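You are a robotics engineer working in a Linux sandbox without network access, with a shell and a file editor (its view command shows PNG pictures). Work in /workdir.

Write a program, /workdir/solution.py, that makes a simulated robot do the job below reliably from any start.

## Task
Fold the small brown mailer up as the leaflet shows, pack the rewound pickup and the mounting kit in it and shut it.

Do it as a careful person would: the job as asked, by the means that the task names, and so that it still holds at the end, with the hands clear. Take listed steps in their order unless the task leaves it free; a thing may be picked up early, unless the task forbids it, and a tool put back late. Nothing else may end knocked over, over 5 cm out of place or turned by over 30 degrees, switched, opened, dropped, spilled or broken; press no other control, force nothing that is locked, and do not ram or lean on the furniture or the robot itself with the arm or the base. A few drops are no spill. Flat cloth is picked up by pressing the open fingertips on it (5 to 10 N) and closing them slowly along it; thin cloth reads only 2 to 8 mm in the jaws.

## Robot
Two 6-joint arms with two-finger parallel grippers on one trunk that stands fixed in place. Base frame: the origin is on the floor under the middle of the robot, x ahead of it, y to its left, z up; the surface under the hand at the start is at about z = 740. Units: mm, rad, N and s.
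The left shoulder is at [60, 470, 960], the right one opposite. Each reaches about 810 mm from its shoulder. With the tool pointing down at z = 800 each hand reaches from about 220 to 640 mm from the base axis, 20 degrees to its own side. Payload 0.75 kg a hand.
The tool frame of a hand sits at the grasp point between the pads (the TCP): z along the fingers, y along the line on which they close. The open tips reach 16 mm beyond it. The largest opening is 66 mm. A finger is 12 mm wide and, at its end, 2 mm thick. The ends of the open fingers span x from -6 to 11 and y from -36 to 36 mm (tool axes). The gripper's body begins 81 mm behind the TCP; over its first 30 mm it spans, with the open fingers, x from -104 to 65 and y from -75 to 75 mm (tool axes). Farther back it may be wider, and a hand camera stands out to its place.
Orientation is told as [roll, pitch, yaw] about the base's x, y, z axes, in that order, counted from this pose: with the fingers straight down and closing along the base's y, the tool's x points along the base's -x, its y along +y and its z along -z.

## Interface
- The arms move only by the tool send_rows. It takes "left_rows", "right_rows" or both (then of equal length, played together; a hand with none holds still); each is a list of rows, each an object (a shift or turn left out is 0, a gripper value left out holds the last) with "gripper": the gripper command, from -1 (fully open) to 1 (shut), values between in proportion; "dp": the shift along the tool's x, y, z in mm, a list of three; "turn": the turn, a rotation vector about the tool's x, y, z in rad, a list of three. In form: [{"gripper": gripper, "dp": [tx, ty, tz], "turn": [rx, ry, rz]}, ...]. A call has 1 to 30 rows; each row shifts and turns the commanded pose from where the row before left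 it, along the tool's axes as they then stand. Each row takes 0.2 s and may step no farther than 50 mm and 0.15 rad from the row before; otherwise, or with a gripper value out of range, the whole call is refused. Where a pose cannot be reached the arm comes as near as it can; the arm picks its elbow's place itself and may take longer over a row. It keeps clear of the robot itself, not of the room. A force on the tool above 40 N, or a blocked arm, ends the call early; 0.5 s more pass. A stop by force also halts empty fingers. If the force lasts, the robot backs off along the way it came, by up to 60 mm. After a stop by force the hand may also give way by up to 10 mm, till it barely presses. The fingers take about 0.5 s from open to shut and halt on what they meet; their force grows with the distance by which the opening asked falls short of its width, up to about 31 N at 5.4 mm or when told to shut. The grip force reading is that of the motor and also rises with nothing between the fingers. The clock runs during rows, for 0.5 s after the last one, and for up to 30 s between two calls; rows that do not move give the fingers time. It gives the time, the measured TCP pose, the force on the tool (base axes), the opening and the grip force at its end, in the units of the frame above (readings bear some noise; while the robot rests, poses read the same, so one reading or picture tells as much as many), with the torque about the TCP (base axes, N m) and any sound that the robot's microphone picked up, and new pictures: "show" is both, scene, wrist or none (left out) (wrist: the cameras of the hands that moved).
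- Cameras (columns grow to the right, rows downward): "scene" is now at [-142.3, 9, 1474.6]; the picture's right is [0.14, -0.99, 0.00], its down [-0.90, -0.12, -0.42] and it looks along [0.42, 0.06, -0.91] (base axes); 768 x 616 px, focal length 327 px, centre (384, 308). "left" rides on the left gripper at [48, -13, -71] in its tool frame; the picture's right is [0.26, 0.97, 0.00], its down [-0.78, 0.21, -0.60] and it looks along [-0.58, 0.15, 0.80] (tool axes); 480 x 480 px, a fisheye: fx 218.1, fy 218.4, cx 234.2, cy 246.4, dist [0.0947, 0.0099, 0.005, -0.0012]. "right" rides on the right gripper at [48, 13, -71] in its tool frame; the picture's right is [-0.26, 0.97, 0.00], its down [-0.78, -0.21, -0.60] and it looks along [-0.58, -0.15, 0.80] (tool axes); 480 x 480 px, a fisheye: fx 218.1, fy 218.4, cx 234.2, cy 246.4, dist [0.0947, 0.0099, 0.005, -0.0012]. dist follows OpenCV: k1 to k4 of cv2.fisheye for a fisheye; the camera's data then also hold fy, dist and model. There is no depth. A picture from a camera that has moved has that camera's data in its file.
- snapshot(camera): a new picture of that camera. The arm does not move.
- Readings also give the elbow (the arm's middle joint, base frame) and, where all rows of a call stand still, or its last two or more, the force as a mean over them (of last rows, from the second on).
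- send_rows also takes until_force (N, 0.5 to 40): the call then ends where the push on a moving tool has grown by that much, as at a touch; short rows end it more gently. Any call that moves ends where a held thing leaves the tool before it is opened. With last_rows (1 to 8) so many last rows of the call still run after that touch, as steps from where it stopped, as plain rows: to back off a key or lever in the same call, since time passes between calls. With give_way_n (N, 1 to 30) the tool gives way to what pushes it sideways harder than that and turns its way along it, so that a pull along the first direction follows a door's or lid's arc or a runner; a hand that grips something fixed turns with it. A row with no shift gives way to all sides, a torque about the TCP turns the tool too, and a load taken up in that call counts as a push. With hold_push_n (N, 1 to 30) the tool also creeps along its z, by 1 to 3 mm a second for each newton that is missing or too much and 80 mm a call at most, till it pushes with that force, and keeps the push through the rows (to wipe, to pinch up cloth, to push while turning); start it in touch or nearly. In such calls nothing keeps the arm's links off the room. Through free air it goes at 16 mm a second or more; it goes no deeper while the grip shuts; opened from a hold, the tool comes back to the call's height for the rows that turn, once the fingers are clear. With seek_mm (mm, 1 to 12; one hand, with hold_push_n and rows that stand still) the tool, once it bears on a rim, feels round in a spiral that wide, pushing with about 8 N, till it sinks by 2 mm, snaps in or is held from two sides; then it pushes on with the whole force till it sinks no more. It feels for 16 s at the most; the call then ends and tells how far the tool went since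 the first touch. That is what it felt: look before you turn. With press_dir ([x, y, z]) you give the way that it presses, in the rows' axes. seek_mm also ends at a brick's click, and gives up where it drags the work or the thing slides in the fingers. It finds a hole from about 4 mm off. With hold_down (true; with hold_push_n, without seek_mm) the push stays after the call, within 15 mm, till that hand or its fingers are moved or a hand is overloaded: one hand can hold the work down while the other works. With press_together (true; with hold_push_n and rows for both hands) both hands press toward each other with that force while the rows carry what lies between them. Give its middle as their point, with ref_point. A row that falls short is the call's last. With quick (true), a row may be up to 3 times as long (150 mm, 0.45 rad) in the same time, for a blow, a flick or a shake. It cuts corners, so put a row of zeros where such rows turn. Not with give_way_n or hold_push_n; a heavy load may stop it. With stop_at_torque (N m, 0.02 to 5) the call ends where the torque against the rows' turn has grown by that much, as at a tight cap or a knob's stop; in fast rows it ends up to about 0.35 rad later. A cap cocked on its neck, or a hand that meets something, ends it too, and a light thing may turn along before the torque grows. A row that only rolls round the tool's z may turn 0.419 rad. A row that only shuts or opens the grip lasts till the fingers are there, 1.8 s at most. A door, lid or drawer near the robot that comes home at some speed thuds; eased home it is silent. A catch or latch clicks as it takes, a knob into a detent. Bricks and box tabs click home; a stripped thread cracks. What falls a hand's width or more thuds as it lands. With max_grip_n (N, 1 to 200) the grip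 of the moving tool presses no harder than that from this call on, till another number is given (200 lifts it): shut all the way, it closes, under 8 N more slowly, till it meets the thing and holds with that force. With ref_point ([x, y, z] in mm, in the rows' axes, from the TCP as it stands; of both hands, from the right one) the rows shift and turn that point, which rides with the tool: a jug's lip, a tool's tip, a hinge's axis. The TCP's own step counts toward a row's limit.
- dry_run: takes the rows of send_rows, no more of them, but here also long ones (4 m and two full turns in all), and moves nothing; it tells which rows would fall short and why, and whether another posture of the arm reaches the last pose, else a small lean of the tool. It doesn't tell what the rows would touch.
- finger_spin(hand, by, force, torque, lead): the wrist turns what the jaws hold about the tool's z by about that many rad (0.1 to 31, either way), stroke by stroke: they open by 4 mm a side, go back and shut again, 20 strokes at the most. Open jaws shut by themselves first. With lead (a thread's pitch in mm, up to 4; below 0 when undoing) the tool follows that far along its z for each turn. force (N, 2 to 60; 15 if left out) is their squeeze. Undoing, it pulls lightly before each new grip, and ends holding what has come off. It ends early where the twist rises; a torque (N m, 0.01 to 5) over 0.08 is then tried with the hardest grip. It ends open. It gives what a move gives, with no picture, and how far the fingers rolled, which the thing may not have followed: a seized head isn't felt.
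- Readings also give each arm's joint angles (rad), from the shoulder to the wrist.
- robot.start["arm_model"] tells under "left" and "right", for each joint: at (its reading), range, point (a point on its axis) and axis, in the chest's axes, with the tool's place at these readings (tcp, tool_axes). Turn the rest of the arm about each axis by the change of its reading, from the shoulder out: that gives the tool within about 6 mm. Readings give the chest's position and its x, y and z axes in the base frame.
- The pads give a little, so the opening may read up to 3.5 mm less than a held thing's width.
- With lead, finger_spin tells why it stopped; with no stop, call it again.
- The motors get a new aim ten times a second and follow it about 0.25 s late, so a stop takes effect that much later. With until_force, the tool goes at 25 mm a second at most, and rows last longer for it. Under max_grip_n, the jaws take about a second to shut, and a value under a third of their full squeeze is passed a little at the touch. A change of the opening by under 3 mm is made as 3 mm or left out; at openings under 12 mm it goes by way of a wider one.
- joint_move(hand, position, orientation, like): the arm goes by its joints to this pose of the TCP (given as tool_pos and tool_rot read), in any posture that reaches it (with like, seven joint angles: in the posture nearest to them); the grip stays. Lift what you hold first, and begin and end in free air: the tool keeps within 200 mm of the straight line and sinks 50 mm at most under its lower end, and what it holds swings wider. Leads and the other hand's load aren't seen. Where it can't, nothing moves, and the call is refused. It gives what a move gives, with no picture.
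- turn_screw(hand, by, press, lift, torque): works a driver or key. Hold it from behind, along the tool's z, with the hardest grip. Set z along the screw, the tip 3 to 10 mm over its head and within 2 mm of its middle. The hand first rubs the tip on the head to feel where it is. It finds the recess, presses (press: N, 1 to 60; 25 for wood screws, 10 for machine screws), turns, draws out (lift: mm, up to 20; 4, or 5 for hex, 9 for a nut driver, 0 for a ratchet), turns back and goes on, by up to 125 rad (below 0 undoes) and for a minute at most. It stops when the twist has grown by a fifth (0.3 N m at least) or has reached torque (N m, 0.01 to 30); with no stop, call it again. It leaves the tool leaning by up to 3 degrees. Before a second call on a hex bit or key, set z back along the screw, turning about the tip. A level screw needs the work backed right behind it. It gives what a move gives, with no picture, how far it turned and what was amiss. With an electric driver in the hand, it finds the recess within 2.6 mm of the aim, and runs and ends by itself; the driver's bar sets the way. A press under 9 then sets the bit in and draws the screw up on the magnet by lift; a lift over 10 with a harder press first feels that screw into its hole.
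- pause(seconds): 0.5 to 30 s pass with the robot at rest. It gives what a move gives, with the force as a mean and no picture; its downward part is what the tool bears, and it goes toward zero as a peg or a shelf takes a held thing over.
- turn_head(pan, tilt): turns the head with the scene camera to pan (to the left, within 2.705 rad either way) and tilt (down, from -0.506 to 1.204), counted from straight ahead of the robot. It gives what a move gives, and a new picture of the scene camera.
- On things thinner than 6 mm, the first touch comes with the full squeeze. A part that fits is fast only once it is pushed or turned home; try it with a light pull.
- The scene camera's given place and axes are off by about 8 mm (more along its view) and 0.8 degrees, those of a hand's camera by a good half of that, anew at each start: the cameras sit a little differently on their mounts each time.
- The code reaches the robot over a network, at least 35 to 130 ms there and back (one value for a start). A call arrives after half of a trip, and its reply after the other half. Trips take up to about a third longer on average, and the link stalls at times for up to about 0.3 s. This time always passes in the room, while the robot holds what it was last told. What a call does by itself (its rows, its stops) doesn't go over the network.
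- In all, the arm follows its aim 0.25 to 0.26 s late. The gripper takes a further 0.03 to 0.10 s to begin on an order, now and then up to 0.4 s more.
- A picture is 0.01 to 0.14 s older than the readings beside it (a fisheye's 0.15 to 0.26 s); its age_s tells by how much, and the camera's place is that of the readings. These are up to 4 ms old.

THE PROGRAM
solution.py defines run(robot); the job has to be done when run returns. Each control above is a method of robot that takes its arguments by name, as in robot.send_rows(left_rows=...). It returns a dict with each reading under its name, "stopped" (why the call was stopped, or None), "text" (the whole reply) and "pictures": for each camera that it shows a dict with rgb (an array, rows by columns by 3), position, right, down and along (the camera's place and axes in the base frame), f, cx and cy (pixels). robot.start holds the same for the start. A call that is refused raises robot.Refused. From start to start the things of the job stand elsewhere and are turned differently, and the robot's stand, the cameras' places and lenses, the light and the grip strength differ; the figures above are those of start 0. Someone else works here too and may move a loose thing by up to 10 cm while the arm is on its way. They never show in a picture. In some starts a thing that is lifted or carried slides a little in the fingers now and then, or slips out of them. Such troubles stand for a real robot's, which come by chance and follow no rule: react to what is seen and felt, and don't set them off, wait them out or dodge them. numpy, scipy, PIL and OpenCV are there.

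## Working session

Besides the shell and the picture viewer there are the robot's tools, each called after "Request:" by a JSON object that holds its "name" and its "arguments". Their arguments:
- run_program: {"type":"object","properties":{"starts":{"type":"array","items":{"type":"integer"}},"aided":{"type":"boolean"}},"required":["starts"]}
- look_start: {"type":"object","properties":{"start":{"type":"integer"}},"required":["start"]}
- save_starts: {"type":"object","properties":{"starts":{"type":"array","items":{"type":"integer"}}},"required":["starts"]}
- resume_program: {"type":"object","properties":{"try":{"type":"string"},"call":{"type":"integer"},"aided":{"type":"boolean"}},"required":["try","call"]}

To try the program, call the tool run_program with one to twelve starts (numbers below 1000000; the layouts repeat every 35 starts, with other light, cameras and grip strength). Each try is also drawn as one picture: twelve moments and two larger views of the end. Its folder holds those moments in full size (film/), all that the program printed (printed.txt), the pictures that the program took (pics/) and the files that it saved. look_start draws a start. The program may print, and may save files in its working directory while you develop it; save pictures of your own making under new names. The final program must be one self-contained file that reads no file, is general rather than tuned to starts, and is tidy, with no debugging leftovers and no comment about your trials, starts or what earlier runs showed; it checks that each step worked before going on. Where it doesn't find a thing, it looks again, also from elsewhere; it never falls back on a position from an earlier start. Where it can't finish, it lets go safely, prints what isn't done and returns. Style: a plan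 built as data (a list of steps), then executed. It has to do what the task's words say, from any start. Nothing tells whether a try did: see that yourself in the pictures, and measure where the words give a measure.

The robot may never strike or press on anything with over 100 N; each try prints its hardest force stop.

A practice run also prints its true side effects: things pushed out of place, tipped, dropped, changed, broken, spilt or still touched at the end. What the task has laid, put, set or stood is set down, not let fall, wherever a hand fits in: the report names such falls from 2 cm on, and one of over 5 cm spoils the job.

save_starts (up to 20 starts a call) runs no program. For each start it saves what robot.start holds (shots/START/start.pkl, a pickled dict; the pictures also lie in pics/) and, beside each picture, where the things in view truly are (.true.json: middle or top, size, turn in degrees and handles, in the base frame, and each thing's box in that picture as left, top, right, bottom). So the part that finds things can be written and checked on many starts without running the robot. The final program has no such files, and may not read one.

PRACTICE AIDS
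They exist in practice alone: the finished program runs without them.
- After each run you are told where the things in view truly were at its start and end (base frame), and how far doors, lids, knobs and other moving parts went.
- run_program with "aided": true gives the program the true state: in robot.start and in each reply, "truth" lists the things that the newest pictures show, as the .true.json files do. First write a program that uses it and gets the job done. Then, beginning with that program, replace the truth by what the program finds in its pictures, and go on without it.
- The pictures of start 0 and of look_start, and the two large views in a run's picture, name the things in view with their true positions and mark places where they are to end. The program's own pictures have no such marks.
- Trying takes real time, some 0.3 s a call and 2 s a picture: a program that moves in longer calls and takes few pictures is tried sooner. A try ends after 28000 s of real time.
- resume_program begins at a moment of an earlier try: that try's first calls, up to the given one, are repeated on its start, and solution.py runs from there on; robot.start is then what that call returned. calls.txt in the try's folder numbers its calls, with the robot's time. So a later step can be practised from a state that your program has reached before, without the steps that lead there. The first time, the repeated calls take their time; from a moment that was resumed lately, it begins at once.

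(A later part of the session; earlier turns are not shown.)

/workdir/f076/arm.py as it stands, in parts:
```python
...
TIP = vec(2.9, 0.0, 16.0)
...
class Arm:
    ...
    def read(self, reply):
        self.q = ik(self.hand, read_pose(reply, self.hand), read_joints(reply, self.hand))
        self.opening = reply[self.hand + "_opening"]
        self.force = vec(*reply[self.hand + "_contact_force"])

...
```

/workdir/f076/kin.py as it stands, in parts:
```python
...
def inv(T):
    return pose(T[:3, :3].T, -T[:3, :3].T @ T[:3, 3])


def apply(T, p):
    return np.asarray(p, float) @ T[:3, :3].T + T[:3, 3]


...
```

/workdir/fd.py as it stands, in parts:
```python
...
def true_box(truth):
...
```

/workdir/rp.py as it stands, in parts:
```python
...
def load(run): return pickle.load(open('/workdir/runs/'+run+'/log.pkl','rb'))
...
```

```bash
cd /workdir && cat f/arm.py && python3 rs.py 076 all; cat rs.py
```

```text
LAG = vec(0.003, 0.0095, 0.0075, 0.002, 0.0035, 0.002)
LAG_BY_LOAD = vec(0.0, 0.00125, 0.0, 0.0, 0.0, 0.0)
SAG = vec(0.0, 0.0029, 0.002, 0.009, 0.007, 0.0)
SAG_KEPT = 0.8
STIFF = vec(130.0, 185.0, 400.0, 90.0, 110.0, 20.0)
EASY_LOW = vec(-2.9, -1.7, 0.35, -2.9, 0.2, -2.99)
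PLATE_FRONT, PLATE_TOP = 170.0, 833.0
TIP = vec(2.9, 0.0, 16.0)


def weight_torque(hand, q):
    T, axes, points = chain(hand, q)
    links = ((0.8, (points[1] + points[2]) / 2, 2), (0.9, (points[2] + points[3]) / 2, 3),
             (0.9, points[3] + T[:3, 2] * 90, 5))
    torque = np.zeros(6)
    for mass, at, n in links:
        lever = at - points[:n]
        torque[:n] += mass * 9.81e-3 * (axes[:n, 1] * lever[:, 0] - axes[:n, 0] * lever[:, 1])
    return torque


def aim(z, x):
    """Axes of a tool that points along z, with its x as near to x as can be."""
    z = unit(z)
    x = unit(np.asarray(x, float) - z * np.dot(x, z))
    return np.column_stack([x, np.cross(z, x), z])


def at(R, point, tip=TIP):
    return pose(R, np.asarray(point, float) - R @ tip)


def blend(A, B, t):
    w = rotvec(A[:3, :3].T @ B[:3, :3])
    return pose(A[:3, :3] @ rot(w, t), A[:3, 3] + (B[:3, 3] - A[:3, 3]) * t)


def gap(A, B):
    return np.linalg.norm(A[:3, 3] - B[:3, 3]), np.linalg.norm(rotvec(A[:3, :3].T @ B[:3, :3]))


def line(A, B, step, turn=0.1):
    d, a = gap(A, B)
    n = max(1, math.ceil(max(d / step, a / turn)))
    return [blend(A, B, (i + 1) / n) for i in range(n)]


class Arm:
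    """One arm: what its readings truly mean, and which commands bring it where it is wanted."""

    def __init__(self, hand, start):
        self.hand = hand
        self.offset = np.zeros(6)
        self.shift = np.zeros(3)
        self.read(start)
        self.command = read_pose(start, hand)
        self.mount = inv(self.command) @ View(start["pictures"][hand]).T
        self.goal = self.now()
        self.grip = -1.0
        self.adrift = False

    def read(self, reply):
        self.q = ik(self.hand, read_pose(reply, self.hand), read_joints(reply, self.hand))
        self.opening = reply[self.hand + "_opening"]
        self.force = vec(*reply[self.hand + "_contact_force"])

    def lose_command(self):
        """The robot has put its commanded pose back to about where the arm stands."""
        self.command = fk(self.hand, self.q - SAG_KEPT * SAG * weight_torque(self.hand, self.q))

    def correct(self, offset, shift):
        q = self.joints(self.goal)
        self.offset, self.shift = offset, shift
        self.goal = self.true_pose(q)

    def true_pose(self, q):
        return moved(fk(self.hand, q + self.offset), self.shift)

    def now(self):
        return self.true_pose(self.q)

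    def joints(self, T):
        q = ik(self.hand, moved(T, -self.shift)) - self.offset
        q[5] = wrap(q[5])
        return q

    def can_take(self, T, margin=25.0):
        """Whether the arm reaches a pose at ease, with the gripper clear of the robot's base plate."""
        q = self.joints(T)
        if gap(self.true_pose(q), T)[0] > 1 or np.any(q < EASY_LOW) or np.any(q > HIGH - 0.06):
            return False
        corners = apply(T, hull_corners(self.hand))
        return np.maximum(corners[:, 0] - PLATE_FRONT, corners[:, 2] - PLATE_TOP).min() > margin

    def lag(self, q):
        return LAG + LAG_BY_LOAD * np.abs(weight_torque(self.hand, q))

    def strain(self):
        """How far each joint lies short of its command, the weight's part aside."""
        return wrap(ik(self.hand, self.command) - self.q) + SAG * weight_torque(self.hand, self.q)

    def astray(self):
        """Whether the arm is farther from its goal than it comes to rest in free air."""
        return np.abs(self.strain()).max() > 0.055 or gap(self.now(), self.goal)[0] > 8

    def commands(self, path, push=None, lead=1.0):
        """Commanded poses along a path: each joint is led by its friction, and by a wanted push."""
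        before, out = self.q, []
        side = np.clip(self.strain() / self.lag(self.q), -1, 1)
        for T in path:
            q = self.joints(T)
            side = np.clip(side + (q - before) / (LAG * 0.15), -1, 1)
            c = q + self.lag(q) * side * lead - SAG * weight_torque(self.hand, q)
            if push is not None:
                c += jacobian(self.hand, q)[:3].T @ push * 1e-3 / STIFF
            out.append(fk(self.hand, np.clip(c, LOW + 0.005, HIGH - 0.005)))
            before = q
        return out


class Setback(Exception):
    """A step didn't go as it should."""


def need(condition, complaint):
    if not condition:
        raise Setback(complaint)


class Rig:
    def __init__(self, robot):
        self.robot = robot
        self.reply = robot.start
        self.arms = {hand: Arm(hand, robot.start) for hand in SIDE}
        self.clicks = 0

    def take(self, reply):
        self.reply = reply
        self.clicks += sum(row.count("click") for row in reply["text"].splitlines() if row.startswith("heard"))
        for hand, arm in self.arms.items():
            arm.read(reply)
            if hand + " hand out of reach" in reply["text"]:
                arm.lose_command()
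                arm.adrift = True

    def wait(self, seconds):
        self.take(self.robot.pause(seconds=seconds))
        if self.reply["stopped"]:
            self.recover([])

    def sync(self, hand, T=None):
        """A move by the joints, after which the commanded pose is known."""
        arm = self.arms[hand]
        q = arm.q if T is None else arm.joints(T)
        C = fk(hand, q)
        R = C[:3, :3] @ np.diag([-1.0, 1.0, -1.0])
        angles = [math.atan2(R[2, 1], R[2, 2]), -math.asin(R[2, 0]), math.atan2(R[1, 0], R[0, 0])]
        like = np.insert(q * np.where([1, 0, 0, 1, 0, 1], -SIDE[hand], 1), 2, 0.0)
        arm.command, arm.goal, arm.adrift = C, arm.true_pose(q), False
        self.take(self.robot.joint_move(hand=hand, position=C[:3, 3].tolist(), orientation=angles,
                                        like=like.tolist()))

    def play(self, commands, grips=None, rest=0, ramp=False, **options):
        """Sends each hand through its commanded poses, together."""
        grips = grips or {}
        hands = list(dict.fromkeys([*commands, *grips]))
        poses = {h: [self.arms[h].command] for h in hands}
        for i in range(max([len(c) for c in commands.values()] + [1])):
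            ends = {h: commands[h][min(i, len(commands[h]) - 1)] if h in commands else poses[h][-1] for h in hands}
            parts = max(len(line(poses[h][-1], ends[h], 49.0, 0.147)) for h in hands)
            for h in hands:
                poses[h] += [blend(poses[h][-1], ends[h], (k + 1) / parts) for k in range(parts)]
        moving = len(poses[hands[0]]) - 1
        ramps = {h: np.linspace(self.arms[h].grip if ramp else g, g, moving + 1)[1:] for h, g in grips.items()}
        for h in hands:
            poses[h] += [poses[h][-1]] * rest
        for first in range(0, moving + rest, 30):
            rows = {}
            for h in hands:
                part = poses[h][first:first + 31]
                steps = [inv(A) @ B for A, B in zip(part, part[1:])]
                rows[h + "_rows"] = [{"dp": D[:3, 3].tolist(), "turn": rotvec(D[:3, :3]).tolist()} for D in steps]
                for row, grip in zip(rows[h + "_rows"], ramps.get(h, [])[first:]):
                    self.arms[h].grip = row["gripper"] = float(grip)
                self.arms[h].command = part[-1]
            self.take(self.robot.send_rows(**rows, **options))
            if self.reply["stopped"]:
                done = first + self.recover(hands)
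                for h in grips:
                    self.arms[h].grip = ramps[h][min(done, moving) - 1]
                return self.play({h: poses[h][done + 1:] or poses[h][-1:] for h in hands}, grips, 0, ramp, **options)

    def recover(self, hands):
        """After a stop, gives the row to go on from: card that leaves the fingers is no cause for breaking off."""
        stop, idle = self.reply["stopped"], {h: [arm.command] for h, arm in self.arms.items() if h not in hands}
        for hand, arm in self.arms.items():
            if hand in hands or "measured" in stop:
                arm.lose_command()
        row = re.search(r"row (\d+).*left the tool", stop)
        if row is None:
            for arm in self.arms.values():
                arm.goal = arm.now()
            raise Setback("a move was stopped: " + stop)
        if idle:
            self.play(idle)
        return max(int(row[1]), 1)

    def trace(self, paths, push=None, grips=None, **options):
        """Sends each hand along its path of true tool poses."""
        for hand, path in paths.items():
            self.arms[hand].goal = path[-1]
        self.play({h: self.arms[h].commands(path, push) for h, path in paths.items()}, grips, **options)

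    def follow(self, hand, poses, step=12.0, push=None, grip=None, **options):
        """Straight lines through true tool poses."""
        path = [self.arms[hand].goal]
        for T in poses:
            path += line(path[-1], T, step)
        self.trace({hand: path[1:]}, push, None if grip is None else {hand: grip}, **options)

    def travel(self, hand, T, grip=None):
        """Through free air, joint by joint."""
        arm = self.arms[hand]
        a, b = arm.q, arm.joints(T)
        n = max(len(line(arm.now(), T, 42.0, 0.135)), math.ceil(abs(b[5] - a[5]) / 0.135))
        path = [arm.true_pose(a + (b - a) * (i + 1) / n) for i in range(n - 1)] + [T]
        self.trace({hand: path}, None, None if grip is None else {hand: grip})
        if arm.astray():
            self.wait(0.5)
        if arm.adrift or arm.astray():
            self.sync(hand)
            self.follow(hand, [T])

    def relax(self, hand, push=None):
        """Commands the place where the arm stands, so that it presses with the given push only."""
        arm = self.arms[hand]
        arm.goal = arm.now()
        self.play({hand: arm.commands([arm.goal], push, lead=0.0)})

    def settle(self, hand, within=1.2, tries=3):
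        """Takes out what is left between the tool and its goal."""
        arm = self.arms[hand]
        for _ in range(tries):
            if np.linalg.norm(apply(arm.now(), TIP) - apply(arm.goal, TIP)) < within:
                return
            miss = arm.joints(arm.goal) - arm.q
            strain, lag = arm.strain(), arm.lag(arm.q)
            turning = (miss * strain < 0.3 * lag * np.abs(miss)) & (np.abs(miss) > 0.0015)
            step = miss + np.where(turning, np.sign(miss) * lag * 0.9 - strain, 0)
            self.play({hand: [fk(hand, ik(hand, arm.command) + step)]})


def jaws(opening):
    return 1.0 - opening / 33.0
00 l 356 C (0/35) (4/39) 3/38 11/51 18/70 26/73 30/70 87/30 92/20 (54/38) S (54/38) (67/45) (64/46) (58/41) 60/42 74/50 82/58 86/64 80/88 75/95 74/95 74/96 73/98 72/99 71/101 70/110 70/109 75/105 80/100 CLICK 82/99 81/98
00 r 460 C (2/28) (7/31) 6/31 13/35 35/48 45/52 55/48 93/21 95/19 (56/29) S (56/29) (73/35) (72/36) (66/34) 68/33 81/41 89/51 98/51 95/67 94/67 94/68 93/69 90/73 87/78 71/109 80/100 CLICK 81/100 81/99
01 l 427 C (1/36) (4/40) 3/39 9/39 24/67 26/75 26/74 60/57 91/19 (53/40) S (53/40) (69/48) (65/48) (59/44) 65/47 75/52 80/63 87/66 76/94 74/106 81/100 CLICK 83/97 82/97
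01 r 522 C (-0/24) (2/25) 2/25 20/27 60/27 66/36 75/29 98/26 (57/25) S (57/25) (80/32) (77/32) (70/31) 74/30 89/35 98/43 98/53 71/103 72/102 72/108 81/99 CLICK 82/99 81/98
02 l 369 C (0/34) (3/36) 3/36 14/37 53/44 65/40 78/35 94/35 97/35 (57/35) S (57/35) (74/41) (69/41) (63/38) 69/41 80/47 87/55 95/57 82/85 71/102 70/103 70/104 80/100 CLICK 80/100 80/99
02 r 467 C (-0/29) (3/32) 3/32 14/34 38/49 54/48 68/40 98/26 (58/29) S (58/29) (75/36) (74/36) (67/35) 66/34 82/41 91/47 98/50 92/71 82/84 82/85 81/85 77/91 77/92 78/91 71/109 72/108 76/105 79/101 80/100 CLICK 81/100 81/98
03 l 344 C (0/35) (4/38) 3/37 18/41 42/56 60/49 75/36 94/36 98/36 (58/36) S (58/36) (71/42) (72/42) (64/40) 65/39 80/47 88/53 91/59 82/84 74/95 74/96 73/98 72/99 72/100 70/110 70/109 70/110 80/100 CLICK 80/100 80/99
03 r 448 C (-0/27) (4/30) 3/30 15/40 41/49 50/51 64/38 98/26 (58/28) S (58/28) (77/34) (75/35) (68/33) 67/32 84/39 94/44 98/50 79/90 70/105 74/106 81/99 CLICK 81/99 81/98
04 l 373 C (0/34) (4/39) 3/37 12/42 28/63 34/67 36/65 89/26 92/18 (54/35) S (54/35) (71/43) (69/43) (63/41) 65/41 76/51 85/58 91/61 70/109 73/107 80/101 CLICK 80/100 80/99
04 r 472 C (-0/27) (4/29) 3/29 13/29 63/30 64/40 73/32 98/28 (58/28) S (58/28) (77/33) (75/33) (67/32) 75/33 83/43 95/49 98/55 77/93 72/108 80/100 CLICK 81/100 81/98
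05 l 345 C (0/35) (4/38) 3/37 13/42 29/67 31/69 41/59 91/32 96/30 (56/36) S (56/36) (72/43) (68/43) (61/40) 66/42 78/47 86/55 90/60 70/109 76/105 79/101 82/98 CLICK 82/98 82/97
05 r 445 C (-0/27) (3/30) 3/30 17/33 55/34 59/43 63/40 98/27 (58/28) S (58/28) (78/35) (74/35) (69/33) 72/33 84/42 96/47 98/54 73/100 71/109 80/100 CLICK 81/100 81/98
06 l 372 C (0/36) (4/40) 3/39 6/42 28/65 49/54 53/51 91/28 94/22 (55/35) S (55/35) (68/43) (68/44) (62/41) 68/44 68/57 81/65 92/63 74/97 74/98 73/107 80/100 CLICK 82/98
06 r 469 C (-0/29) (3/31) 3/31 14/38 39/50 50/52 66/40 98/27 (58/29) S (58/29) (76/36) (73/36) (67/34) 70/34 84/41 92/48 98/53 76/95 76/96 74/106 80/100 CLICK 80/100 80/99
07 l 368 C (0/35) (4/38) 3/37 13/46 25/72 27/73 29/70 87/37 92/22 (54/39) S (54/39) (70/47) (68/46) (61/44) 63/45 76/50 82/60 88/64 70/109 74/106 80/101 CLICK 81/100 80/99
07 r 465 C (-1/25) (3/26) 3/26 21/29 63/32 72/32 89/26 98/26 99/26 (58/26) S (58/26) (79/32) (78/32) (72/32) 74/31 81/44 95/48 98/52 81/86 75/105 81/100 CLICK 81/99 81/98
08 l 387 C (3/31) (7/35) 7/34 10/34 30/55 44/58 48/54 89/27 93/20 (54/32) S (54/32) (71/39) (69/39) (64/37) 68/38 77/48 86/55 94/57 78/92 71/102 71/103 78/102 80/101 80/100 CLICK 80/100 80/99
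08 r 485 C (-1/24) (2/26) 2/26 15/27 42/26 71/32 91/26 98/26 99/26 (58/26) S (58/26) (81/32) (78/32) (72/31) 73/30 86/39 97/45 98/53 81/86 73/98 72/99 71/102 71/103 70/104 70/110 72/103 73/100 74/107 82/99 CLICK 82/98
09 l 360 C (2/32) (6/39) 6/37 8/39 23/64 31/69 32/69 88/27 92/19 (54/36) S (54/36) (67/42) (66/43) (60/39) 63/40 76/48 80/60 90/61 80/89 72/99 72/100 71/102 80/100 CLICK 81/100 80/99
09 r 458 C (-1/23) (2/25) 2/25 21/28 58/34 62/40 76/27 97/25 98/25 (57/25) S (57/25) (81/31) (80/32) (73/31) 72/30 89/35 98/42 98/52 82/86 71/102 70/108 70/109 74/107 75/105 77/102 77/103 81/99 CLICK 81/99 81/98
10 l 373 C (2/27) (6/30) 6/30 17/41 41/50 50/50 60/41 97/28 98/28 (58/28) S (58/28) (76/35) (73/35) (65/32) 70/32 82/38 95/44 97/52 92/72 86/78 86/79 86/80 85/81 82/85 77/91 79/90 69/108 77/103 81/99 CLICK 81/99 81/98
10 r 478 C (1/37) (12/88) (10/87) (10/96) (10/108) (10/109) (9/109) (3/80) S (3/75) (10/117) (8/130) (7/129) (8/131)
10 r 524 S (1/78) (4/102) (4/98)
10 r 556 S (1/78) (4/107) (5/107)
99 l 406 C (6/29) (11/37) 10/33 12/35 28/55 43/57 49/54 91/24 94/19 (55/30) S (55/30) (71/37) (69/38) (61/34) 67/35 80/43 86/54 97/54 82/85 73/98 73/100 78/103 79/102 80/100 CLICK 80/100 80/99
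99 r 505 C (-1/23) (3/25) 3/25 14/26 62/26 70/34 90/24 98/24 99/24 (58/24) S (58/24) (80/30) (77/30) (73/30) 76/29 78/47 98/45 98/53 76/95 75/96 71/109 82/99 CLICK 82/98 82/97
import sys,re,glob
# one line per roll_side attempt: (tip X,z : outer/top/inner) along the way
import pickle,numpy as np
exec(open('/workdir/fd.py').read())
for run in sorted(glob.glob('/workdir/runs/%s_*'%sys.argv[1])):
    log=[d for d in pickle.load(open(run+'/log.pkl','rb')) if d['kind']=='move' and d['step'] in (17,21)]
    rows=[];cur=None
    for d in log:
        h='left' if d['step']==17 else 'right'; w=d['where'].split(':')[0]
        if w not in ('crease_top','work_side','seat_side','press_side'):
            if w!='recover': cur=None
            continue
        t=d['truth']; a='%.0f/%.0f'%(t[h+' top']['now'],t[h+' inner']['now'])
        if t[h+' outer']['now']<80: a='(%s)'%a
        if cur is None: cur=[run[-2:],h[0],str(d['n'])]; rows.append(cur)
        if w!='work_side' and (len(cur)==3 or w[0]!=last): cur.append(w[0].upper()); last=w[0]
        if a!=cur[-1]: cur.append(a)
        if 'click' in d['text']: cur.append('CLICK')
    seen=set()
    for r in rows:
        if len(sys.argv)>2 or r[1] not in seen or r[3]=='P': print(' '.join(r))
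        seen.add(r[1])
```

```bash
cd /workdir && ./sh_ 076_start110 455 492 230; cat t11.py; cat f/dev.py | head -120
```

```text
L 456 view_flap:3 sr share 0.94 off -1.8 -0.3 0.3° rfe 84/78~1
  457 scoop:6 r at 175 -18 4 err -1 3 4 F 1 -0 11 op 66 | | 381 45 -90 
  458 scoop:7 r at 175 -17 5 err -1 1 1 F 8 -9 3 op 66 | | 381 45 -90 
  459 scoop:8 r at 183 -16 5 err 6 6 1 F 7 -1 4 op 43 | front=90 | 382 47 -90 
  460 scoop:10 r at 182 -16 5 err 9 9 2 F -0 9 -3 op 43 | | 382 47 -90 
  461 scoop:15 r at 182 -16 5 err 9 9 1 F -2 11 -4 op 43 | | 382 47 -90 
  462 scoop:15 r at 182 -16 5 err 9 8 -2 F 3 7 -7 op 43 | | 382 47 -90 
  463 scoop:15 r at 182 -17 7 err 9 8 -3 F 3 7 -8 op 43 | | 382 47 -90 
  464 scoop:15 r at 182 -16 11 err 10 8 -3 F 2 8 -8 op 43 | | 382 47 -90 
  465 scoop:15 r at 181 -16 15 err 10 7 -3 F 10 1 -7 op 44 | ri=6 rt=5 | 382 47 -90 
  466 scoop:15 r at 180 -17 21 err 10 8 -3 F 10 2 -7 op 44 | ri=8 rt=8 | 382 47 -90 
  467 scoop:15 r at 178 -16 27 err 11 8 -2 F 11 -1 -7 op 43 | ri=12 rt=11 | 382 47 -90 
  468 scoop:15 r at 174 -16 34 err 11 8 -1 F 12 -1 -6 op 43 | ri=17 rt=14 | 382 47 -90 
  469 scoop:15 r at 165 -15 46 err 7 9 4 F 11 -3 -2 op 43 | ri=34 | 382 47 -90 
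  470 scoop:15 r at 154 -16 54 err 2 9 6 F 18 -9 10 op 43 | ri=54 rt=6 | 382 47 -90 
  471 scoop:15 r at 145 -16 59 err 1 9 6 F 16 -10 10 op 42 | ri=65 | 382 47 -90 
  472 scoop:15 r at 134 -16 61 err -1 9 6 F 14 -8 6 op 42 | ri=78 | 382 47 -90 
  473 scoop:18 r at 137 -20 88 err -1 4 1 F 0 -1 -8 op 42 | ri=37 rt=1 | 382 47 -90 
  474 ready:5 r at 188 -10 121 err -3 3 1 F -10 11 -3 op 42 | | 382 47 -90 
L 477 lift_side:13 sr share 0.93 off -1.4 -0.1 0.4° ri 31/37~5 rfe 84/78~1
  478 crease_top:7 r at 230 5 54 err -2 3 1 F -1 3 6 op 0 | | 382 47 -90 
  479 crease_top:8 r at 201 5 13 err -1 3 0 F 5 -8 7 op 0 | | 382 47 -90 
  480 crease_top:13 r at 98 6 70 err 0 6 2 F 9 -9 7 op 0 | rfe=85 ri=88 ro=51 rt=12 | 383 47 -89 
  481 crease_top:14 r at 82 5 74 err -0 5 2 F 8 -10 7 op 0 | ro=64 | 383 47 -89 
  482 ws r at 72 4 71 err -2 5 3 F 7 -9 7 op 0 | ri=96 | 383 47 -89 
  483 ws r at 64 4 64 err -2 4 2 F 9 -9 7 op 0 | ri=108 ro=61 | 383 47 -89 
  484 ws r at 59 6 64 err -3 6 6 F 10 -9 8 op 0 | | 383 47 -89 
  485 crease_top:16 r at 58 6 63 err -1 1 -1 F 9 -10 17 op 0 | rbe=94 rfe=90 | 383 47 -89 
  486 crease_top:18 r at 57 6 63 err -1 -0 -0 F 11 -12 24 op 0 | rbe=103 rfe=98 | 383 47 -89 
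  487 crease_top:20 | rbe=111 rfe=105 ro=64 | 383 47 -89 
  488 crease_top:21 r at 121 3 81 err -2 3 1 F -8 11 -7 op 0 | rbe=91 rfe=83 ri=80 ro=30 rt=3 | 383 47 -89 
  489 seat_side:5 r at 127 3 83 err -2 3 1 F 1 -1 -8 op 40 | ri=75 ro=39 | 383 47 -89 
  490 ws r at 110 2 57 err 2 7 6 F 19 -14 14 op 41 | ri=117 ro=33 rt=10 | 384 48 -88 
  491 ws r at 92 4 59 err 1 8 4 F -5 12 -4 op 40 | rfe=90 ri=130 | 384 49 -88 
  492 ws r at 76 4 62 err -2 6 4 F 2 -0 -4 op 37 | rt=7 | 384 49 -88 
exec(open('/workdir/fd.py').read())
log=pickle.load(open(glob.glob('/workdir/runs/%s'%sys.argv[1])[0]+'/log.pkl','rb'))
ims=[]
for d in log:
    if d['kind']=='shot' and d['n'] in map(int,sys.argv[2:]):
        im=d['pic']['rgb']
        if d['name']=='scene': im=cv2.resize(im[60:300,264:504],(480,480),interpolation=cv2.INTER_CUBIC)
        ims.append(im)
rows=[np.hstack(ims[i:i+3]+[ims[0]*0]*(3-len(ims[i:i+3]))) for i in range(0,len(ims),3)]
cv2.imwrite('/workdir/v/p.png',np.vstack(rows)[...,::-1])


import pickle, base64, sys, traceback


def short(n):
    return ''.join(w[0] for w in n.split()) if ' ' in n else n


def tname(n):
    return n.replace('small brown mailer', '').replace(' wall', '').replace(' lid', ' ' if 'wing' in n else ' lid').replace(' flap', '').strip().replace('  ', ' ')


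def true_box(truth):
    t = truth['']
    piv = {'front': (0, -51.5), 'back': (0, 51.5), 'left outer': (-83.2, 0), 'right outer': (83.2, 0)}
    A, B = [(0, 0)], [t['centre'][:2]]
    yaws = [math.radians(t['yaw'])]
    for n, p in piv.items():
        u = truth.get(n)
        if u and u['call'] == t['call']:
            A.append(p), B.append(u['pivot'][:2])
            yaws.append(yaws[0] + wrap(math.atan2(u['axis'][1], u['axis'][0]) - math.atan2(PANELS[n][2][1], PANELS[n][2][0]) - yaws[0]))
    R = rot(EZ, (yaws[0] + np.mean(yaws[1:] or yaws)) / 2)
    return pose(R, [*(np.array(B) - np.array(A) @ R[:2, :2].T).mean(0), 740])


I_ = lambda v: ' '.join('%.0f' % x for x in v)
RIGFUN = ('play', 'trace', 'follow', 'travel', 'relax', 'settle', 'wait', 'take', 'sync', 'shoot', 'look', 'where', 'inspect', 'spot', 'update', 'match')


class DevJob(Job):
    def __init__(self, robot):
        if STATE and robot.start.get('time', 1) > 0:
            pictures = {h: robot.snapshot(camera=h)['pictures'][h] for h in SIDE}
            robot.start.update(robot.pause(seconds=0.5), pictures=pictures)
        Job.__init__(self, robot)
        self.log, self.out = [], open('out.txt', 'w')
        self.truth, self.calls, self.step, self.gauge, self.shown, self.moving = {}, 0, 0, np.eye(4), {}, ()
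        self.see(robot.start)
        if STATE and robot.start.get('time', 1) > 0:
            d, arms, tr = min((pickle.loads(base64.b64decode(s)) for s in STATE), key=lambda s: sum(np.abs(s[1][h]['q'] - self.arms[h].q).sum() for h in SIDE))
            self.__dict__.update(d)
            for h in SIDE:
                self.arms[h].__dict__.update(arms[h])
            self.tracker.x, self.tracker.P = tr
            self.calls += 3
        inner = self.tracker.update

        def update(shots, tries=1, guesses=({},)):
            prior = self.tracker.state()
            share = inner(shots, tries, guesses)
            self.log.append(dict(kind='update', n=self.calls, prior=prior, post=self.tracker.state(), shots=[s.n for s in shots], tries=tries, guesses=guesses, share=share, step=self.step,
                                 truth=dict(self.truth), gauge=self.gauge))
            if '' in self.truth:
                if self.step in (0, 1, 2, 5, 6) and share > .55 and gap(self.box, true_box(self.truth))[0] < 30:
                    self.gauge = self.box @ inv(true_box(self.truth))
                D = inv(self.gauge @ true_box(self.truth)) @ self.box
                sd = np.sqrt(np.diag(self.tracker.P))[FOLDS]
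                bad = ['%s %.0f/%.0f~%.0f' % (short(n), self.fold(n), t['now'], sd[NAMES.index(n)]) for n, t in self.truth.items()
                       if n in NAMES and 'now' in t and t['call'] > self.calls - 4 and abs(self.fold(n) - t['now']) > 3.5]
                self.say('L %3d %s %s share %.2f off %.1f %.1f %.1f°' % (self.calls, self.where(), ''.join(s.name[0] for s in shots), share, *D[:2, 3], math.degrees(rotvec(D[:3, :3])[2])), *bad)
            else:
                self.say('L %3d %s share %.2f' % (self.calls, self.where(), share), I_(self.tracker.x[:3] * (1, 1, 57.3)), *['%s=%.0f' % (short(n), self.fold(n)) for n in NAMES if abs(self.fold(n)) > 5])
            return share
        self.tracker.update = update

    def where(self):
        f = sys._getframe(1)
        while f.f_code.co_name in RIGFUN:
            f = f.f_back
        return '%s:%d' % (f.f_code.co_name, f.f_lineno - f.f_code.co_firstlineno)

    def state(self):
        d = {k: v for k, v in self.__dict__.items() if k not in ('robot', 'arms', 'tracker', 'log', 'out', 'reply')}
        return pickle.dumps((d, {h: a.__dict__ for h, a in self.arms.items()}, self.tracker.state()))

    def say(self, *a):
        print(*a, file=self.out, flush=True)

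    def see(self, r):
        for t in r.get('truth') or []:
            self.truth[tname(t['name'])] = dict(t, call=self.calls)

    def play(self, commands, grips=None, *a, **k):
        self.moving = list(dict.fromkeys([*commands, *(grips or {})]))
        Job.play(self, commands, grips, *a, **k)

    def take(self, reply):
        Job.take(self, reply)
        self.calls += 1
        self.see(reply)
        d = {k: v for k, v in reply.items() if k not in ('pictures', 'truth')}
        d.update(kind='move', n=self.calls, step=self.step, where=self.where(), cmd={h: a.command.copy() for h, a in self.arms.items()}, box=self.box, truth=dict(self.truth), gauge=self.gauge,
                 goal={h: a.goal.copy() for h, a in self.arms.items()}, now={h: a.now() for h, a in self.arms.items()})
        self.log.append(d)
        extra = [l[:150] for l in reply['text'].split('\n') if not l.startswith(('left', 'right', 'chest', 'head', 'truth', 'time', 'stop'))]
        if reply['stopped'] or extra:
            self.say('!!', self.calls, self.where(), (reply['stopped'] or '')[:120], extra)
        M = self.gauge @ true_box(self.truth) if '' in self.truth else self.box
        ang = {n: t['now'] for n, t in self.truth.items() if abs(t.get('now', 0) - self.shown.get(n, 0)) > 2.5}
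        for h in self.moving[-1:] or ([None] if ang else []):
            self.shown.update(ang)
            s = '  %3d %s' % (self.calls, self.where())
            if h:
                a = self.arms[h]
                s += ' %s at %s err %s F %s op %.0f' % (h[0], I_(apply(inv(M) @ a.now(), TIP)), I_(M[:3, :3].T @ (apply(a.now(), TIP) - apply(a.goal, TIP))), I_(M[:3, :3].T @ a.force), a.opening)
            self.say(s, '|', *['%s=%.0f' % (short(k), v) for k, v in sorted(ang.items())], '|', I_(M[:2, 3]), '%.0f' % math.degrees(math.atan2(M[1, 0], M[0, 0])), self.truth.get('', {}).get('tilt') or '')
        self.moving = ()

    def shoot(self, *cameras):
        self.wait(0.6)
        shots = []
        for name in cameras:
            r = self.robot.snapshot(camera=name)
            self.calls += 1
            self.see(r)
            shots.append(Shot(name, r['pictures'][name], self.arms))
            shots[-1].n = self.calls
            self.log.append(dict(kind='shot', n=self.calls, step=self.step, where=self.where(), name=name, pic=r['pictures'][name], arms={h: dict(a.__dict__) for h, a in self.arms.items()},
```

```bash
cd /workdir && grep -n -E '^(--|XX|!!)' runs/076_start105/out.txt | tail -22; ./sh_ 076_start105 630 720 200
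```

```text
253:-- 17 roll and lock the left side from call 344 t 592.9
273:!! 364 seat_side:8 stopped in row 2 (left hand): the held thing left the tool; the commanded pose is now the measured one []
275:!! 365 recover:12 stopped in row 1 (left hand): the held thing left the tool; the commanded pose is now the measured one []
282:!! 371 seat_side:14  ['heard: click']
289:-- 18 fold in the right front ear from call 378 t 654.6
307:-- 19 fold in the right back ear from call 405 t 705.9
316:-- 20 bend up the right side from call 417 t 734.5
339:-- 21 roll and lock the right side from call 444 t 769.7
358:!! 464 seat_side:8 stopped in row 2 (right hand): the held thing left the tool; the commanded pose is now the measured one []
363:!! 468 seat_side:11  ['heard: click']
370:-- 22 fold in the right wing from call 475 t 827.3
380:-- 23 pack the pickup from call 487 t 855.0
409:-- 24 pack the mounting kit from call 522 t 913.5
433:-- 25 fold in the left wing from call 552 t 965.8
450:-- 26 bend the tuck flap from call 578 t 1018.6
465:-- 27 shut the lid from call 596 t 1053.8
487:XX 623 the lid didn't stay shut
512:XX 661 the lid didn't stay shut
538:-- 28 make room for the board from call 701 t 1259.4
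545:-- 29 slide the board back from call 709 t 1283.0
557:-- 30 take the hands away from call 722 t 1305.2
559:-- END 726 t 1309.9 kit -119 27 11 0 kup -66 23 11 0
  630 stand_down:9 r at 193 -2 121 err 1 0 -0 F -1 4 -1 op 18 | | 363 18 -91 
  631 stand_down:10 r at 218 -1 208 err -0 1 1 F 0 -3 -8 op 18 | | 363 18 -91 
  633 ready:5 r at 192 -9 119 err -0 -1 -1 F 3 -1 3 op 18 | | 363 18 -91 
L 637 view_lid:4 slr share 0.79 off -1.1 -1.6 0.9° lo 98/90~1 lt 80/86~5 tuck 108/52~1 ri 103/95~4 rt 80/84~4 ro 97/90~1
  638 shut_lid:17 r at 193 39 107 err 1 -1 -1 F 4 -15 3 op 0 | | 363 19 -91 
  639 shut_lid:19 r at 22 56 38 err 0 -0 0 F -13 20 -9 op 0 | | 363 19 -91 
L 642 shut_lid:20 sl share 0.77 off -0.9 -2.6 0.9° lo 99/90~1 lt 81/86~5 tuck 107/52~1 ri 103/95~4 rt 80/84~4 ro 97/90~1
  643 shut_lid:23 l at -108 -25 111 err -3 -1 0 F -8 -8 3 op 41 | | 363 19 -91 
  644 shut_lid:24 l at 22 -24 110 err -3 -1 -0 F -15 -11 1 op 41 | | 363 19 -91 
  645 shut_lid:29 l at 26 -25 91 err 1 -2 1 F 2 1 5 op 41 | lid=67 | 363 19 -91 
  646 shut_lid:29 l at 29 -20 85 err 4 -8 1 F -15 -16 4 op 42 | tuck=54 | 363 19 -91 
  647 shut_lid:29 l at 28 -21 78 err 3 -5 1 F 2 -0 7 op 42 | lid=72 | 363 19 -91 
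  648 shut_lid:29 l at 26 -30 76 err 0 2 2 F 15 11 -3 op 41 | | 363 19 -91 
  649 shut_lid:30 l at 25 -47 67 err -0 0 1 F 4 4 5 op 61 | lid=78 | 363 19 -91 
  650 shut_lid:31 l at 27 -48 59 err 1 1 4 F 2 2 9 op 61 | lid=85 | 363 19 -91 
  651 shut_lid:32 l at 27 -48 59 err -0 -0 -1 F -11 -7 9 op 61 | tuck=49 | 363 19 -91 
  653 shut_lid:34 l at 25 -47 125 err -1 2 -0 F -1 -0 -8 op 61 | lid=53 | 363 19 -91 
  654 shut_lid:35 l at -103 -51 176 err 2 -0 0 F 12 9 1 op 61 | | 363 19 -91 
  655 ready:5 l at -190 -17 119 err 1 -2 -1 F 1 2 6 op 61 | | 363 19 -91 
  656 let_go:14 r at 192 38 108 err -0 -0 -0 F -6 14 -8 op 0 | | 363 19 -91 
  657 ready:5 r at 187 -9 120 err -2 1 -0 F -8 12 -3 op 0 | | 363 19 -91 
L 661 view_lid:4 slr share 0.31 off -107.5 6.0 -6.1° lo 99/90~2 lt 81/85~5 lid 89/53~2 tuck 82/48~2 ri 102/95~5 ro 99/90~2
L 661 view_lid:4 slr share 0.73 off -0.7 0.2 0.3° lo 98/90~1 tuck 128/48~2 ri 102/95~5 rt 80/85~5 ro 98/90~1
XX 661 the lid didn't stay shut
  667 stand_down:8 r at 88 -16 120 err 0 -0 -0 F 5 -7 -3 op 0 | | 357 -81 -84 
  668 stand_down:9 r at 87 -15 120 err -0 0 0 F 5 -7 -3 op 18 | | 357 -81 -84 
  669 stand_down:10 r at 112 -18 206 err -1 1 0 F 0 -2 -9 op 18 | | 357 -81 -84 
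  671 ready:5 r at 190 -8 120 err 0 1 0 F -1 3 5 op 18 | | 357 -81 -84 
  672 ready:5 l at -192 -10 119 err -1 0 -1 F -9 -7 2 op 61 | | 357 -81 -84 
L 676 view_lid:4 slr share 0.82 off -1.0 0.7 0.7° lo 98/90~1 ri 102/95~5 rt 80/85~5 ro 100/90~1
  677 shut_lid:17 r at 193 41 107 err 0 -0 -1 F -0 -16 3 op 0 | | 357 -81 -84 
  678 shut_lid:19 r at 22 58 38 err -0 -0 0 F -6 19 -10 op 0 | | 357 -81 -84 
L 681 shut_lid:20 sl share 0.85 off -0.8 1.1 0.7° lo 97/90~1 ri 102/95~5 rt 80/85~5 ro 101/90~1
  682 shut_lid:23 l at -104 -44 130 err 1 -1 0 F -15 -7 -0 op 41 | | 356 -81 -84 
  683 shut_lid:24 l at 24 -44 130 err -2 -2 0 F -25 -9 -2 op 41 | | 356 -81 -84 
  684 shut_lid:29 l at 26 -43 108 err -0 -1 1 F 6 3 6 op 41 | lid=57 | 356 -81 -84 
  685 shut_lid:29 l at 28 -19 99 err 4 -11 2 F -28 -16 2 op 41 | tuck=96 | 357 -83 -84 1
  686 shut_lid:29 l at 29 -19 91 err 7 -9 7 F 11 1 9 op 42 | lid=60 tuck=105 | 358 -84 -84 
  687 shut_lid:29 l at 29 -19 90 err 7 -5 13 F 16 5 16 op 42 | | 358 -84 -84 
  688 shut_lid:29 l at 27 -26 77 err 1 2 3 F 29 13 -1 op 41 | lid=74 tuck=101 | 356 -80 -84 
  689 shut_lid:30 l at 27 -37 69 err -0 2 2 F -26 -7 1 op 60 | lid=79 tuck=99 | 351 -80 -85 
  690 shut_lid:31 l at 28 -38 58 err 0 2 2 F 5 2 7 op 60 | lid=89 tuck=90 | 351 -80 -85 
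  691 shut_lid:32 l at 27 -39 55 err -1 -1 -3 F -0 -1 9 op 60 | | 352 -80 -85 
  693 shut_lid:34 l at 27 -39 125 err -1 1 -1 F -3 -0 -8 op 60 | | 352 -80 -85 
  694 shut_lid:35 l at -100 -44 175 err 2 -0 -1 F 18 6 0 op 60 | | 352 -80 -85 
  695 ready:5 l at -187 -8 120 err 2 1 0 F 11 9 -3 op 60 | | 352 -80 -85 
  696 let_go:14 r at 194 50 108 err 1 2 -0 F -1 16 -8 op 0 | | 352 -80 -85 
  697 ready:5 r at 190 1 121 err -1 1 1 F -3 13 -2 op 0 | | 352 -80 -85 
L 701 view_lid:4 slr share 0.94 off -2.0 0.4 0.2° lo 96/90~1 tuck 74/88~1 ri 102/95~6 rt 79/85~5 ro 97/90~1
  702 park:3 l at -559 26 190 err -0 1 0 F 1 11 -1 op 66 | | 351 -79 -85 
  703 clear_boards_place:9 r at 112 -0 70 err -0 -1 -0 F -0 4 5 op 60 | | 351 -79 -85 
  704 clear_boards_place:10 r at 98 -1 24 err -0 -2 -1 F 6 -10 6 op 60 | | 351 -79 -85 
  705 clear_boards_place:11 r at -58 0 24 err 0 -0 -1 F 10 -9 5 op 60 | | 351 -79 -85 
  706 clear_boards_place:12 r at 21 2 110 err -1 1 -0 F -9 11 -6 op 60 | | 351 -79 -85 
L 709 clear_boards_place:14 sr share 0.95 off -147.1 0.9 0.9° lo 101/90~1 li 114/94~4 tuck 76/88~2 ri 100/94~5 rt 78/85~5
  710 park:3 r at 396 -54 193 err -2 1 3 F 1 13 0 op 66 | | 351 -79 -85 
S 712 find:5 board scene fit 0.85 at 400 -336 77 off 3 3 -0 age 0 tilt 0 z 4.0
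  713 shift_board:18 r at 260 26 55 err 0 -2 -0 F 2 -12 4 op 66 | | 351 -79 -85 
  714 slide:2 r at 259 26 22 err -1 -2 -1 F -0 2 5 op 66 | | 351 -79 -85 
  715 slide:3 r at 259 27 15 err -0 -1 7 F 3 -7 26 op 66 | | 351 -79 -85 
  716 slide:7 r at 201 37 14 err 7 2 2 F 12 -12 20 op 66 | | 351 -79 -85 
  717 slide:7 r at 136 46 14 err 6 3 2 F 13 -12 20 op 66 | | 351 -79 -85 
  718 slide:7 r at 73 55 15 err 7 4 2 F 15 -13 21 op 66 | | 351 -79 -85 
  719 slide:8 r at 69 50 77 err -2 -1 -1 F 1 -4 -8 op 66 | | 351 -79 -85 
  720 park:3 r at 396 -52 190 err -1 2 -0 F 2 11 -1 op 66 | | 351 -79 -85 
```

```bash
cd /workdir && ./sh_ 076_start105 578 626 200; cat > rl.py <<'E'
import sys,re,glob,pickle,numpy as np
exec(open('/workdir/fd.py').read())
for run in sorted(glob.glob('/workdir/runs/%s_*'%sys.argv[1])):
    log=[d for d in pickle.load(open(run+'/log.pkl','rb')) if d['kind']=='move' and d['step']==27 and d['where'].startswith('shut_lid')]
    out=[]
    for d in log:
        t=d['truth']; M=d['gauge']@true_box(t)
        p=apply(inv(M)@d['now']['left'],TIP); g=apply(inv(M)@d['goal']['left'],TIP)
        if abs(p[0])<40 and p[2]<125:
            out.append('%.0f,%.0f(%+.0f%+.0f)%.0f/%.0f'%(p[1],p[2],p[1]-g[1],p[2]-g[2],t['lid']['now'],t['tuck']['now']))
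    print(run[-3:],'b%.0f'%log[0]['truth']['back']['now'],'f%.0f'%log[0]['truth']['front']['now'],' '.join(out[:9]))
E
python3 rl.py 076; python3 rl.py 071
```

```text
L 578 fold_wing:24 sl share 0.93 off -0.4 -1.4 -0.4° lw 98/92~1 lt 78/86~4 rbe 83/89~5 ri 101/95~4 rfe 84/89~4
  579 fold_tuck:16 l at -126 54 187 err 0 -2 -0 F -2 -10 6 op 30 | | 370 14 -91 
  580 fold_tuck:17 l at -57 54 187 err -0 -1 0 F -6 -11 7 op 30 | | 370 14 -91 
  581 fold_tuck:18 l at -56 56 187 err 1 0 -0 F -5 -12 7 op 30 | | 370 14 -91 
  582 fold_tuck:19 l at -56 56 187 err 1 1 -0 F -5 -8 5 op 2 | | 370 14 -91 
  583 fold_tuck:22 l at -56 1 152 err 1 -1 2 F 6 11 -3 op 2 | lid=13 tuck=88 | 369 14 -91 
  584 let_go:3 r at 37 -52 50 err -0 1 0 F -4 4 -2 op 2 | | 370 15 -91 
  585 let_go:4 r at 36 -52 50 err -0 1 0 F -0 -1 -1 op 12 | | 371 14 -91 1
  586 let_go:5 r at 108 -50 140 err 0 2 -0 F -10 9 -6 op 12 | | 371 14 -91 1
  587 fold_tuck:24 l at -57 -43 107 err 0 -1 1 F 1 5 5 op 2 | lid=47 | 371 14 -91 
  589 fold_tuck:26 l at -56 -21 153 err -1 -2 -1 F -4 -10 6 op 2 | lid=26 tuck=56 | 373 16 -91 
  590 fold_tuck:27 l at -57 -19 154 err -1 1 0 F -3 -9 6 op 16 | tuck=52 | 373 16 -91 
  591 fold_tuck:28 l at -114 -20 155 err 0 -1 1 F 5 10 -10 op 16 | | 373 16 -91 
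  592 ready:5 r at 190 -14 121 err -1 1 1 F 3 -6 -6 op 12 | | 373 16 -91 
L 596 fold_tuck:30 slr share 0.92 off 0.8 -1.3 0.3° lbe 80/90~2 lw 98/92~2 lt 77/86~4 li 102/94~4 tuck 57/52~2 ri 103/95~3 rt 81/84~4 rfe 85/89~4
  597 shut_lid:17 r at 196 38 107 err 1 1 -1 F 3 -15 4 op 0 | | 373 16 -91 
  598 shut_lid:19 r at 24 58 38 err -0 2 0 F -13 21 -10 op 0 | | 373 16 -91 
L 601 shut_lid:20 sl share 0.90 off 0.3 -2.5 0.5° lw 97/92~2 lt 80/86~4 li 106/94~4 front 95/90~1 tuck 58/52~1 ri 103/95~3 rt 80/84~3 rfe 85/89~4
  602 shut_lid:23 l at -103 -14 176 err 1 -2 1 F 0 1 -5 op 41 | | 373 16 -91 
  603 shut_lid:24 l at 26 -12 176 err -0 -2 0 F -17 -13 -3 op 41 | | 373 16 -91 
  604 shut_lid:29 l at 27 -11 153 err 0 -1 2 F 4 2 7 op 41 | tuck=59 | 373 16 -91 
  605 shut_lid:29 l at 27 -24 126 err 1 -3 3 F 4 3 7 op 41 | lid=40 tuck=72 | 374 15 -91 
  606 shut_lid:29 l at 27 -25 113 err 2 -4 5 F 3 0 7 op 41 | lid=46 tuck=84 | 374 15 -90 
  607 shut_lid:29 l at 29 -22 102 err 4 -7 6 F -14 -15 4 op 40 | lid=52 tuck=96 | 376 14 -90 
  608 shut_lid:29 l at 29 -23 92 err 4 -7 7 F 4 1 13 op 41 | lid=59 tuck=103 | 376 14 -90 
  609 shut_lid:29 l at 29 -22 91 err 5 -2 14 F 4 2 19 op 41 | | 376 13 -90 
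  610 shut_lid:29 l at 28 -25 92 err 4 8 18 F 14 13 5 op 41 | | 373 14 -91 
  611 shut_lid:30 l at 27 -40 68 err -2 -1 1 F -6 -2 4 op 61 | lid=79 tuck=59 | 365 18 -91 
  612 shut_lid:31 l at 28 -41 62 err 0 1 6 F -3 -0 10 op 61 | lid=85 tuck=51 | 365 17 -91 
  613 shut_lid:32 l at 28 -41 61 err -1 -0 -1 F 3 2 8 op 61 | front=90 tuck=48 | 365 17 -91 
  615 shut_lid:34 l at 28 -40 126 err -1 -0 0 F -1 -2 -8 op 61 | lid=53 tuck=52 | 363 18 -91 
  616 shut_lid:35 l at -100 -41 176 err 1 -1 0 F 12 10 0 op 61 | | 363 18 -91 
  617 ready:5 l at -187 -5 120 err 0 -1 0 F 1 2 5 op 61 | | 363 18 -91 
  618 let_go:14 r at 197 48 109 err -0 2 1 F -4 15 -8 op 0 | | 363 18 -91 
  619 ready:5 r at 192 -1 121 err -1 0 1 F -9 13 -2 op 0 | | 363 18 -91 
L 623 view_lid:4 slr share 0.79 off 1.4 -1.8 1.1° lo 95/90~1 lw 96/92~3 lt 80/86~4 li 106/94~4 tuck 117/52~1 ri 103/95~4 rt 80/84~4
XX 623 the lid didn't stay shut
100 b91 f90 -24,113(-5+5)46/88 -16,105(-5+9)48/105 -18,94(-7+10)56/111 -21,88(-5+10)62/110 -26,82(+2+9)69/104 -26,83(+2+9)69/104 -35,67(+3+1)81/97 -37,60(+2+4)90/90 -37,57(-0-2)92/88
101 b91 f90 -22,110(-6+2)48/89 -16,104(-5+8)50/105 -17,91(-6+6)59/114 -20,84(-5+7)67/114 -27,78(+2+4)74/102 -35,68(+1+2)81/98 -36,59(+1+3)90/90 -37,56(-0-2)92/88 -37,56(-0-2)92/88
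102 b91 f90 -24,109(-5+1)48/93 -17,103(-5+6)49/109 -18,92(-5+7)57/117 -21,84(-4+7)64/118 -28,81(+2+8)69/105 -36,68(+3+2)79/99 -38,58(+2+3)89/90 -38,56(-0-2)92/88 -38,56(-0-2)92/88
103 b91 f90 -20,113(-3+4)46/92 -16,104(-4+7)50/106 -18,92(-6+7)58/112 -20,86(-4+9)64/112 -26,81(+4+7)71/104 -34,68(+2+1)81/98 -35,58(+2+2)91/89 -35,57(+0-1)92/88 -35,57(+0-1)92/88
104 b91 f90 -23,112(-5+4)48/87 -17,103(-4+7)50/106 -18,93(-5+8)57/113 -19,86(-3+9)63/116 -27,81(+3+7)70/104 -35,68(+3+1)80/98 -36,59(+3+4)89/91 -37,57(-1-3)92/88 -36,57(-0-3)92/88
105 b91 f90 -25,113(-4+5)46/84 -22,102(-7+6)52/96 -23,92(-7+7)59/103 -22,91(-2+14)59/104 -25,92(+8+18)58/102 -40,68(-1+1)79/59 -41,62(+1+6)85/51 -41,61(-0-1)86/48 -41,60(-0-1)86/48
106 b91 f90 -22,123(-4+0)42/76 -23,110(-5+2)47/90 -15,101(-5+4)52/109 -18,92(-6+7)58/114 -20,85(-4+8)64/115 -27,80(+2+6)71/104 -36,68(+1+1)80/98 -37,59(+1+3)89/91 -37,56(-1-3)92/88
107 b91 f91 -22,111(-3+2)46/93 -16,102(-3+6)49/110 -16,91(-3+6)56/120 -18,83(-2+5)64/121 -25,80(+5+6)68/107 -33,68(+3+1)79/99 -34,59(+3+3)89/91 -35,56(-0-3)92/88 -34,56(-0-3)92/88
108 b91 f90 -21,111(-4+3)46/92 -14,103(-4+7)48/110 -15,91(-4+6)55/120 -17,86(-2+8)61/121 -25,82(+2+8)68/105 -34,69(+1+2)78/100 -34,61(+2+5)86/93 -34,57(-1-4)91/89 -35,56(-1-5)92/88
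109 b91 f90 -22,113(-5+4)47/88 -16,104(-5+7)49/106 -16,93(-6+8)56/115 -18,86(-3+8)62/117 -25,81(+2+8)69/104 -27,82(+1+8)69/104 -35,68(+2+1)80/99 -36,58(+2+3)90/90 -37,56(-1-2)92/88
t82 b89 f89 -23,112(-5+3)48/87 -20,102(-4+4)52/104 -21,88(-5+1)62/111 -22,85(-3+7)65/111 -28,77(+2+3)74/102 -39,69(+2+2)80/98 -41,58(+2+2)90/90 -41,56(-0-2)91/88 -41,56(+0-2)92/88Traceback (most recent call last):
  File "/workdir/rl.py", line 11, in <module>
    print(run[-3:],'b%.0f'%log[0]['truth']['back']['now'],'f%.0f'%log[0]['truth']['front']['now'],' '.join(out[:9]))
                           ~~~^^^
IndexError: list index out of range
Traceback (most recent call last):
  File "/workdir/rl.py", line 11, in <module>
    print(run[-3:],'b%.0f'%log[0]['truth']['back']['now'],'f%.0f'%log[0]['truth']['front']['now'],' '.join(out[:9]))
                           ~~~^^^
IndexError: list index out of range
```

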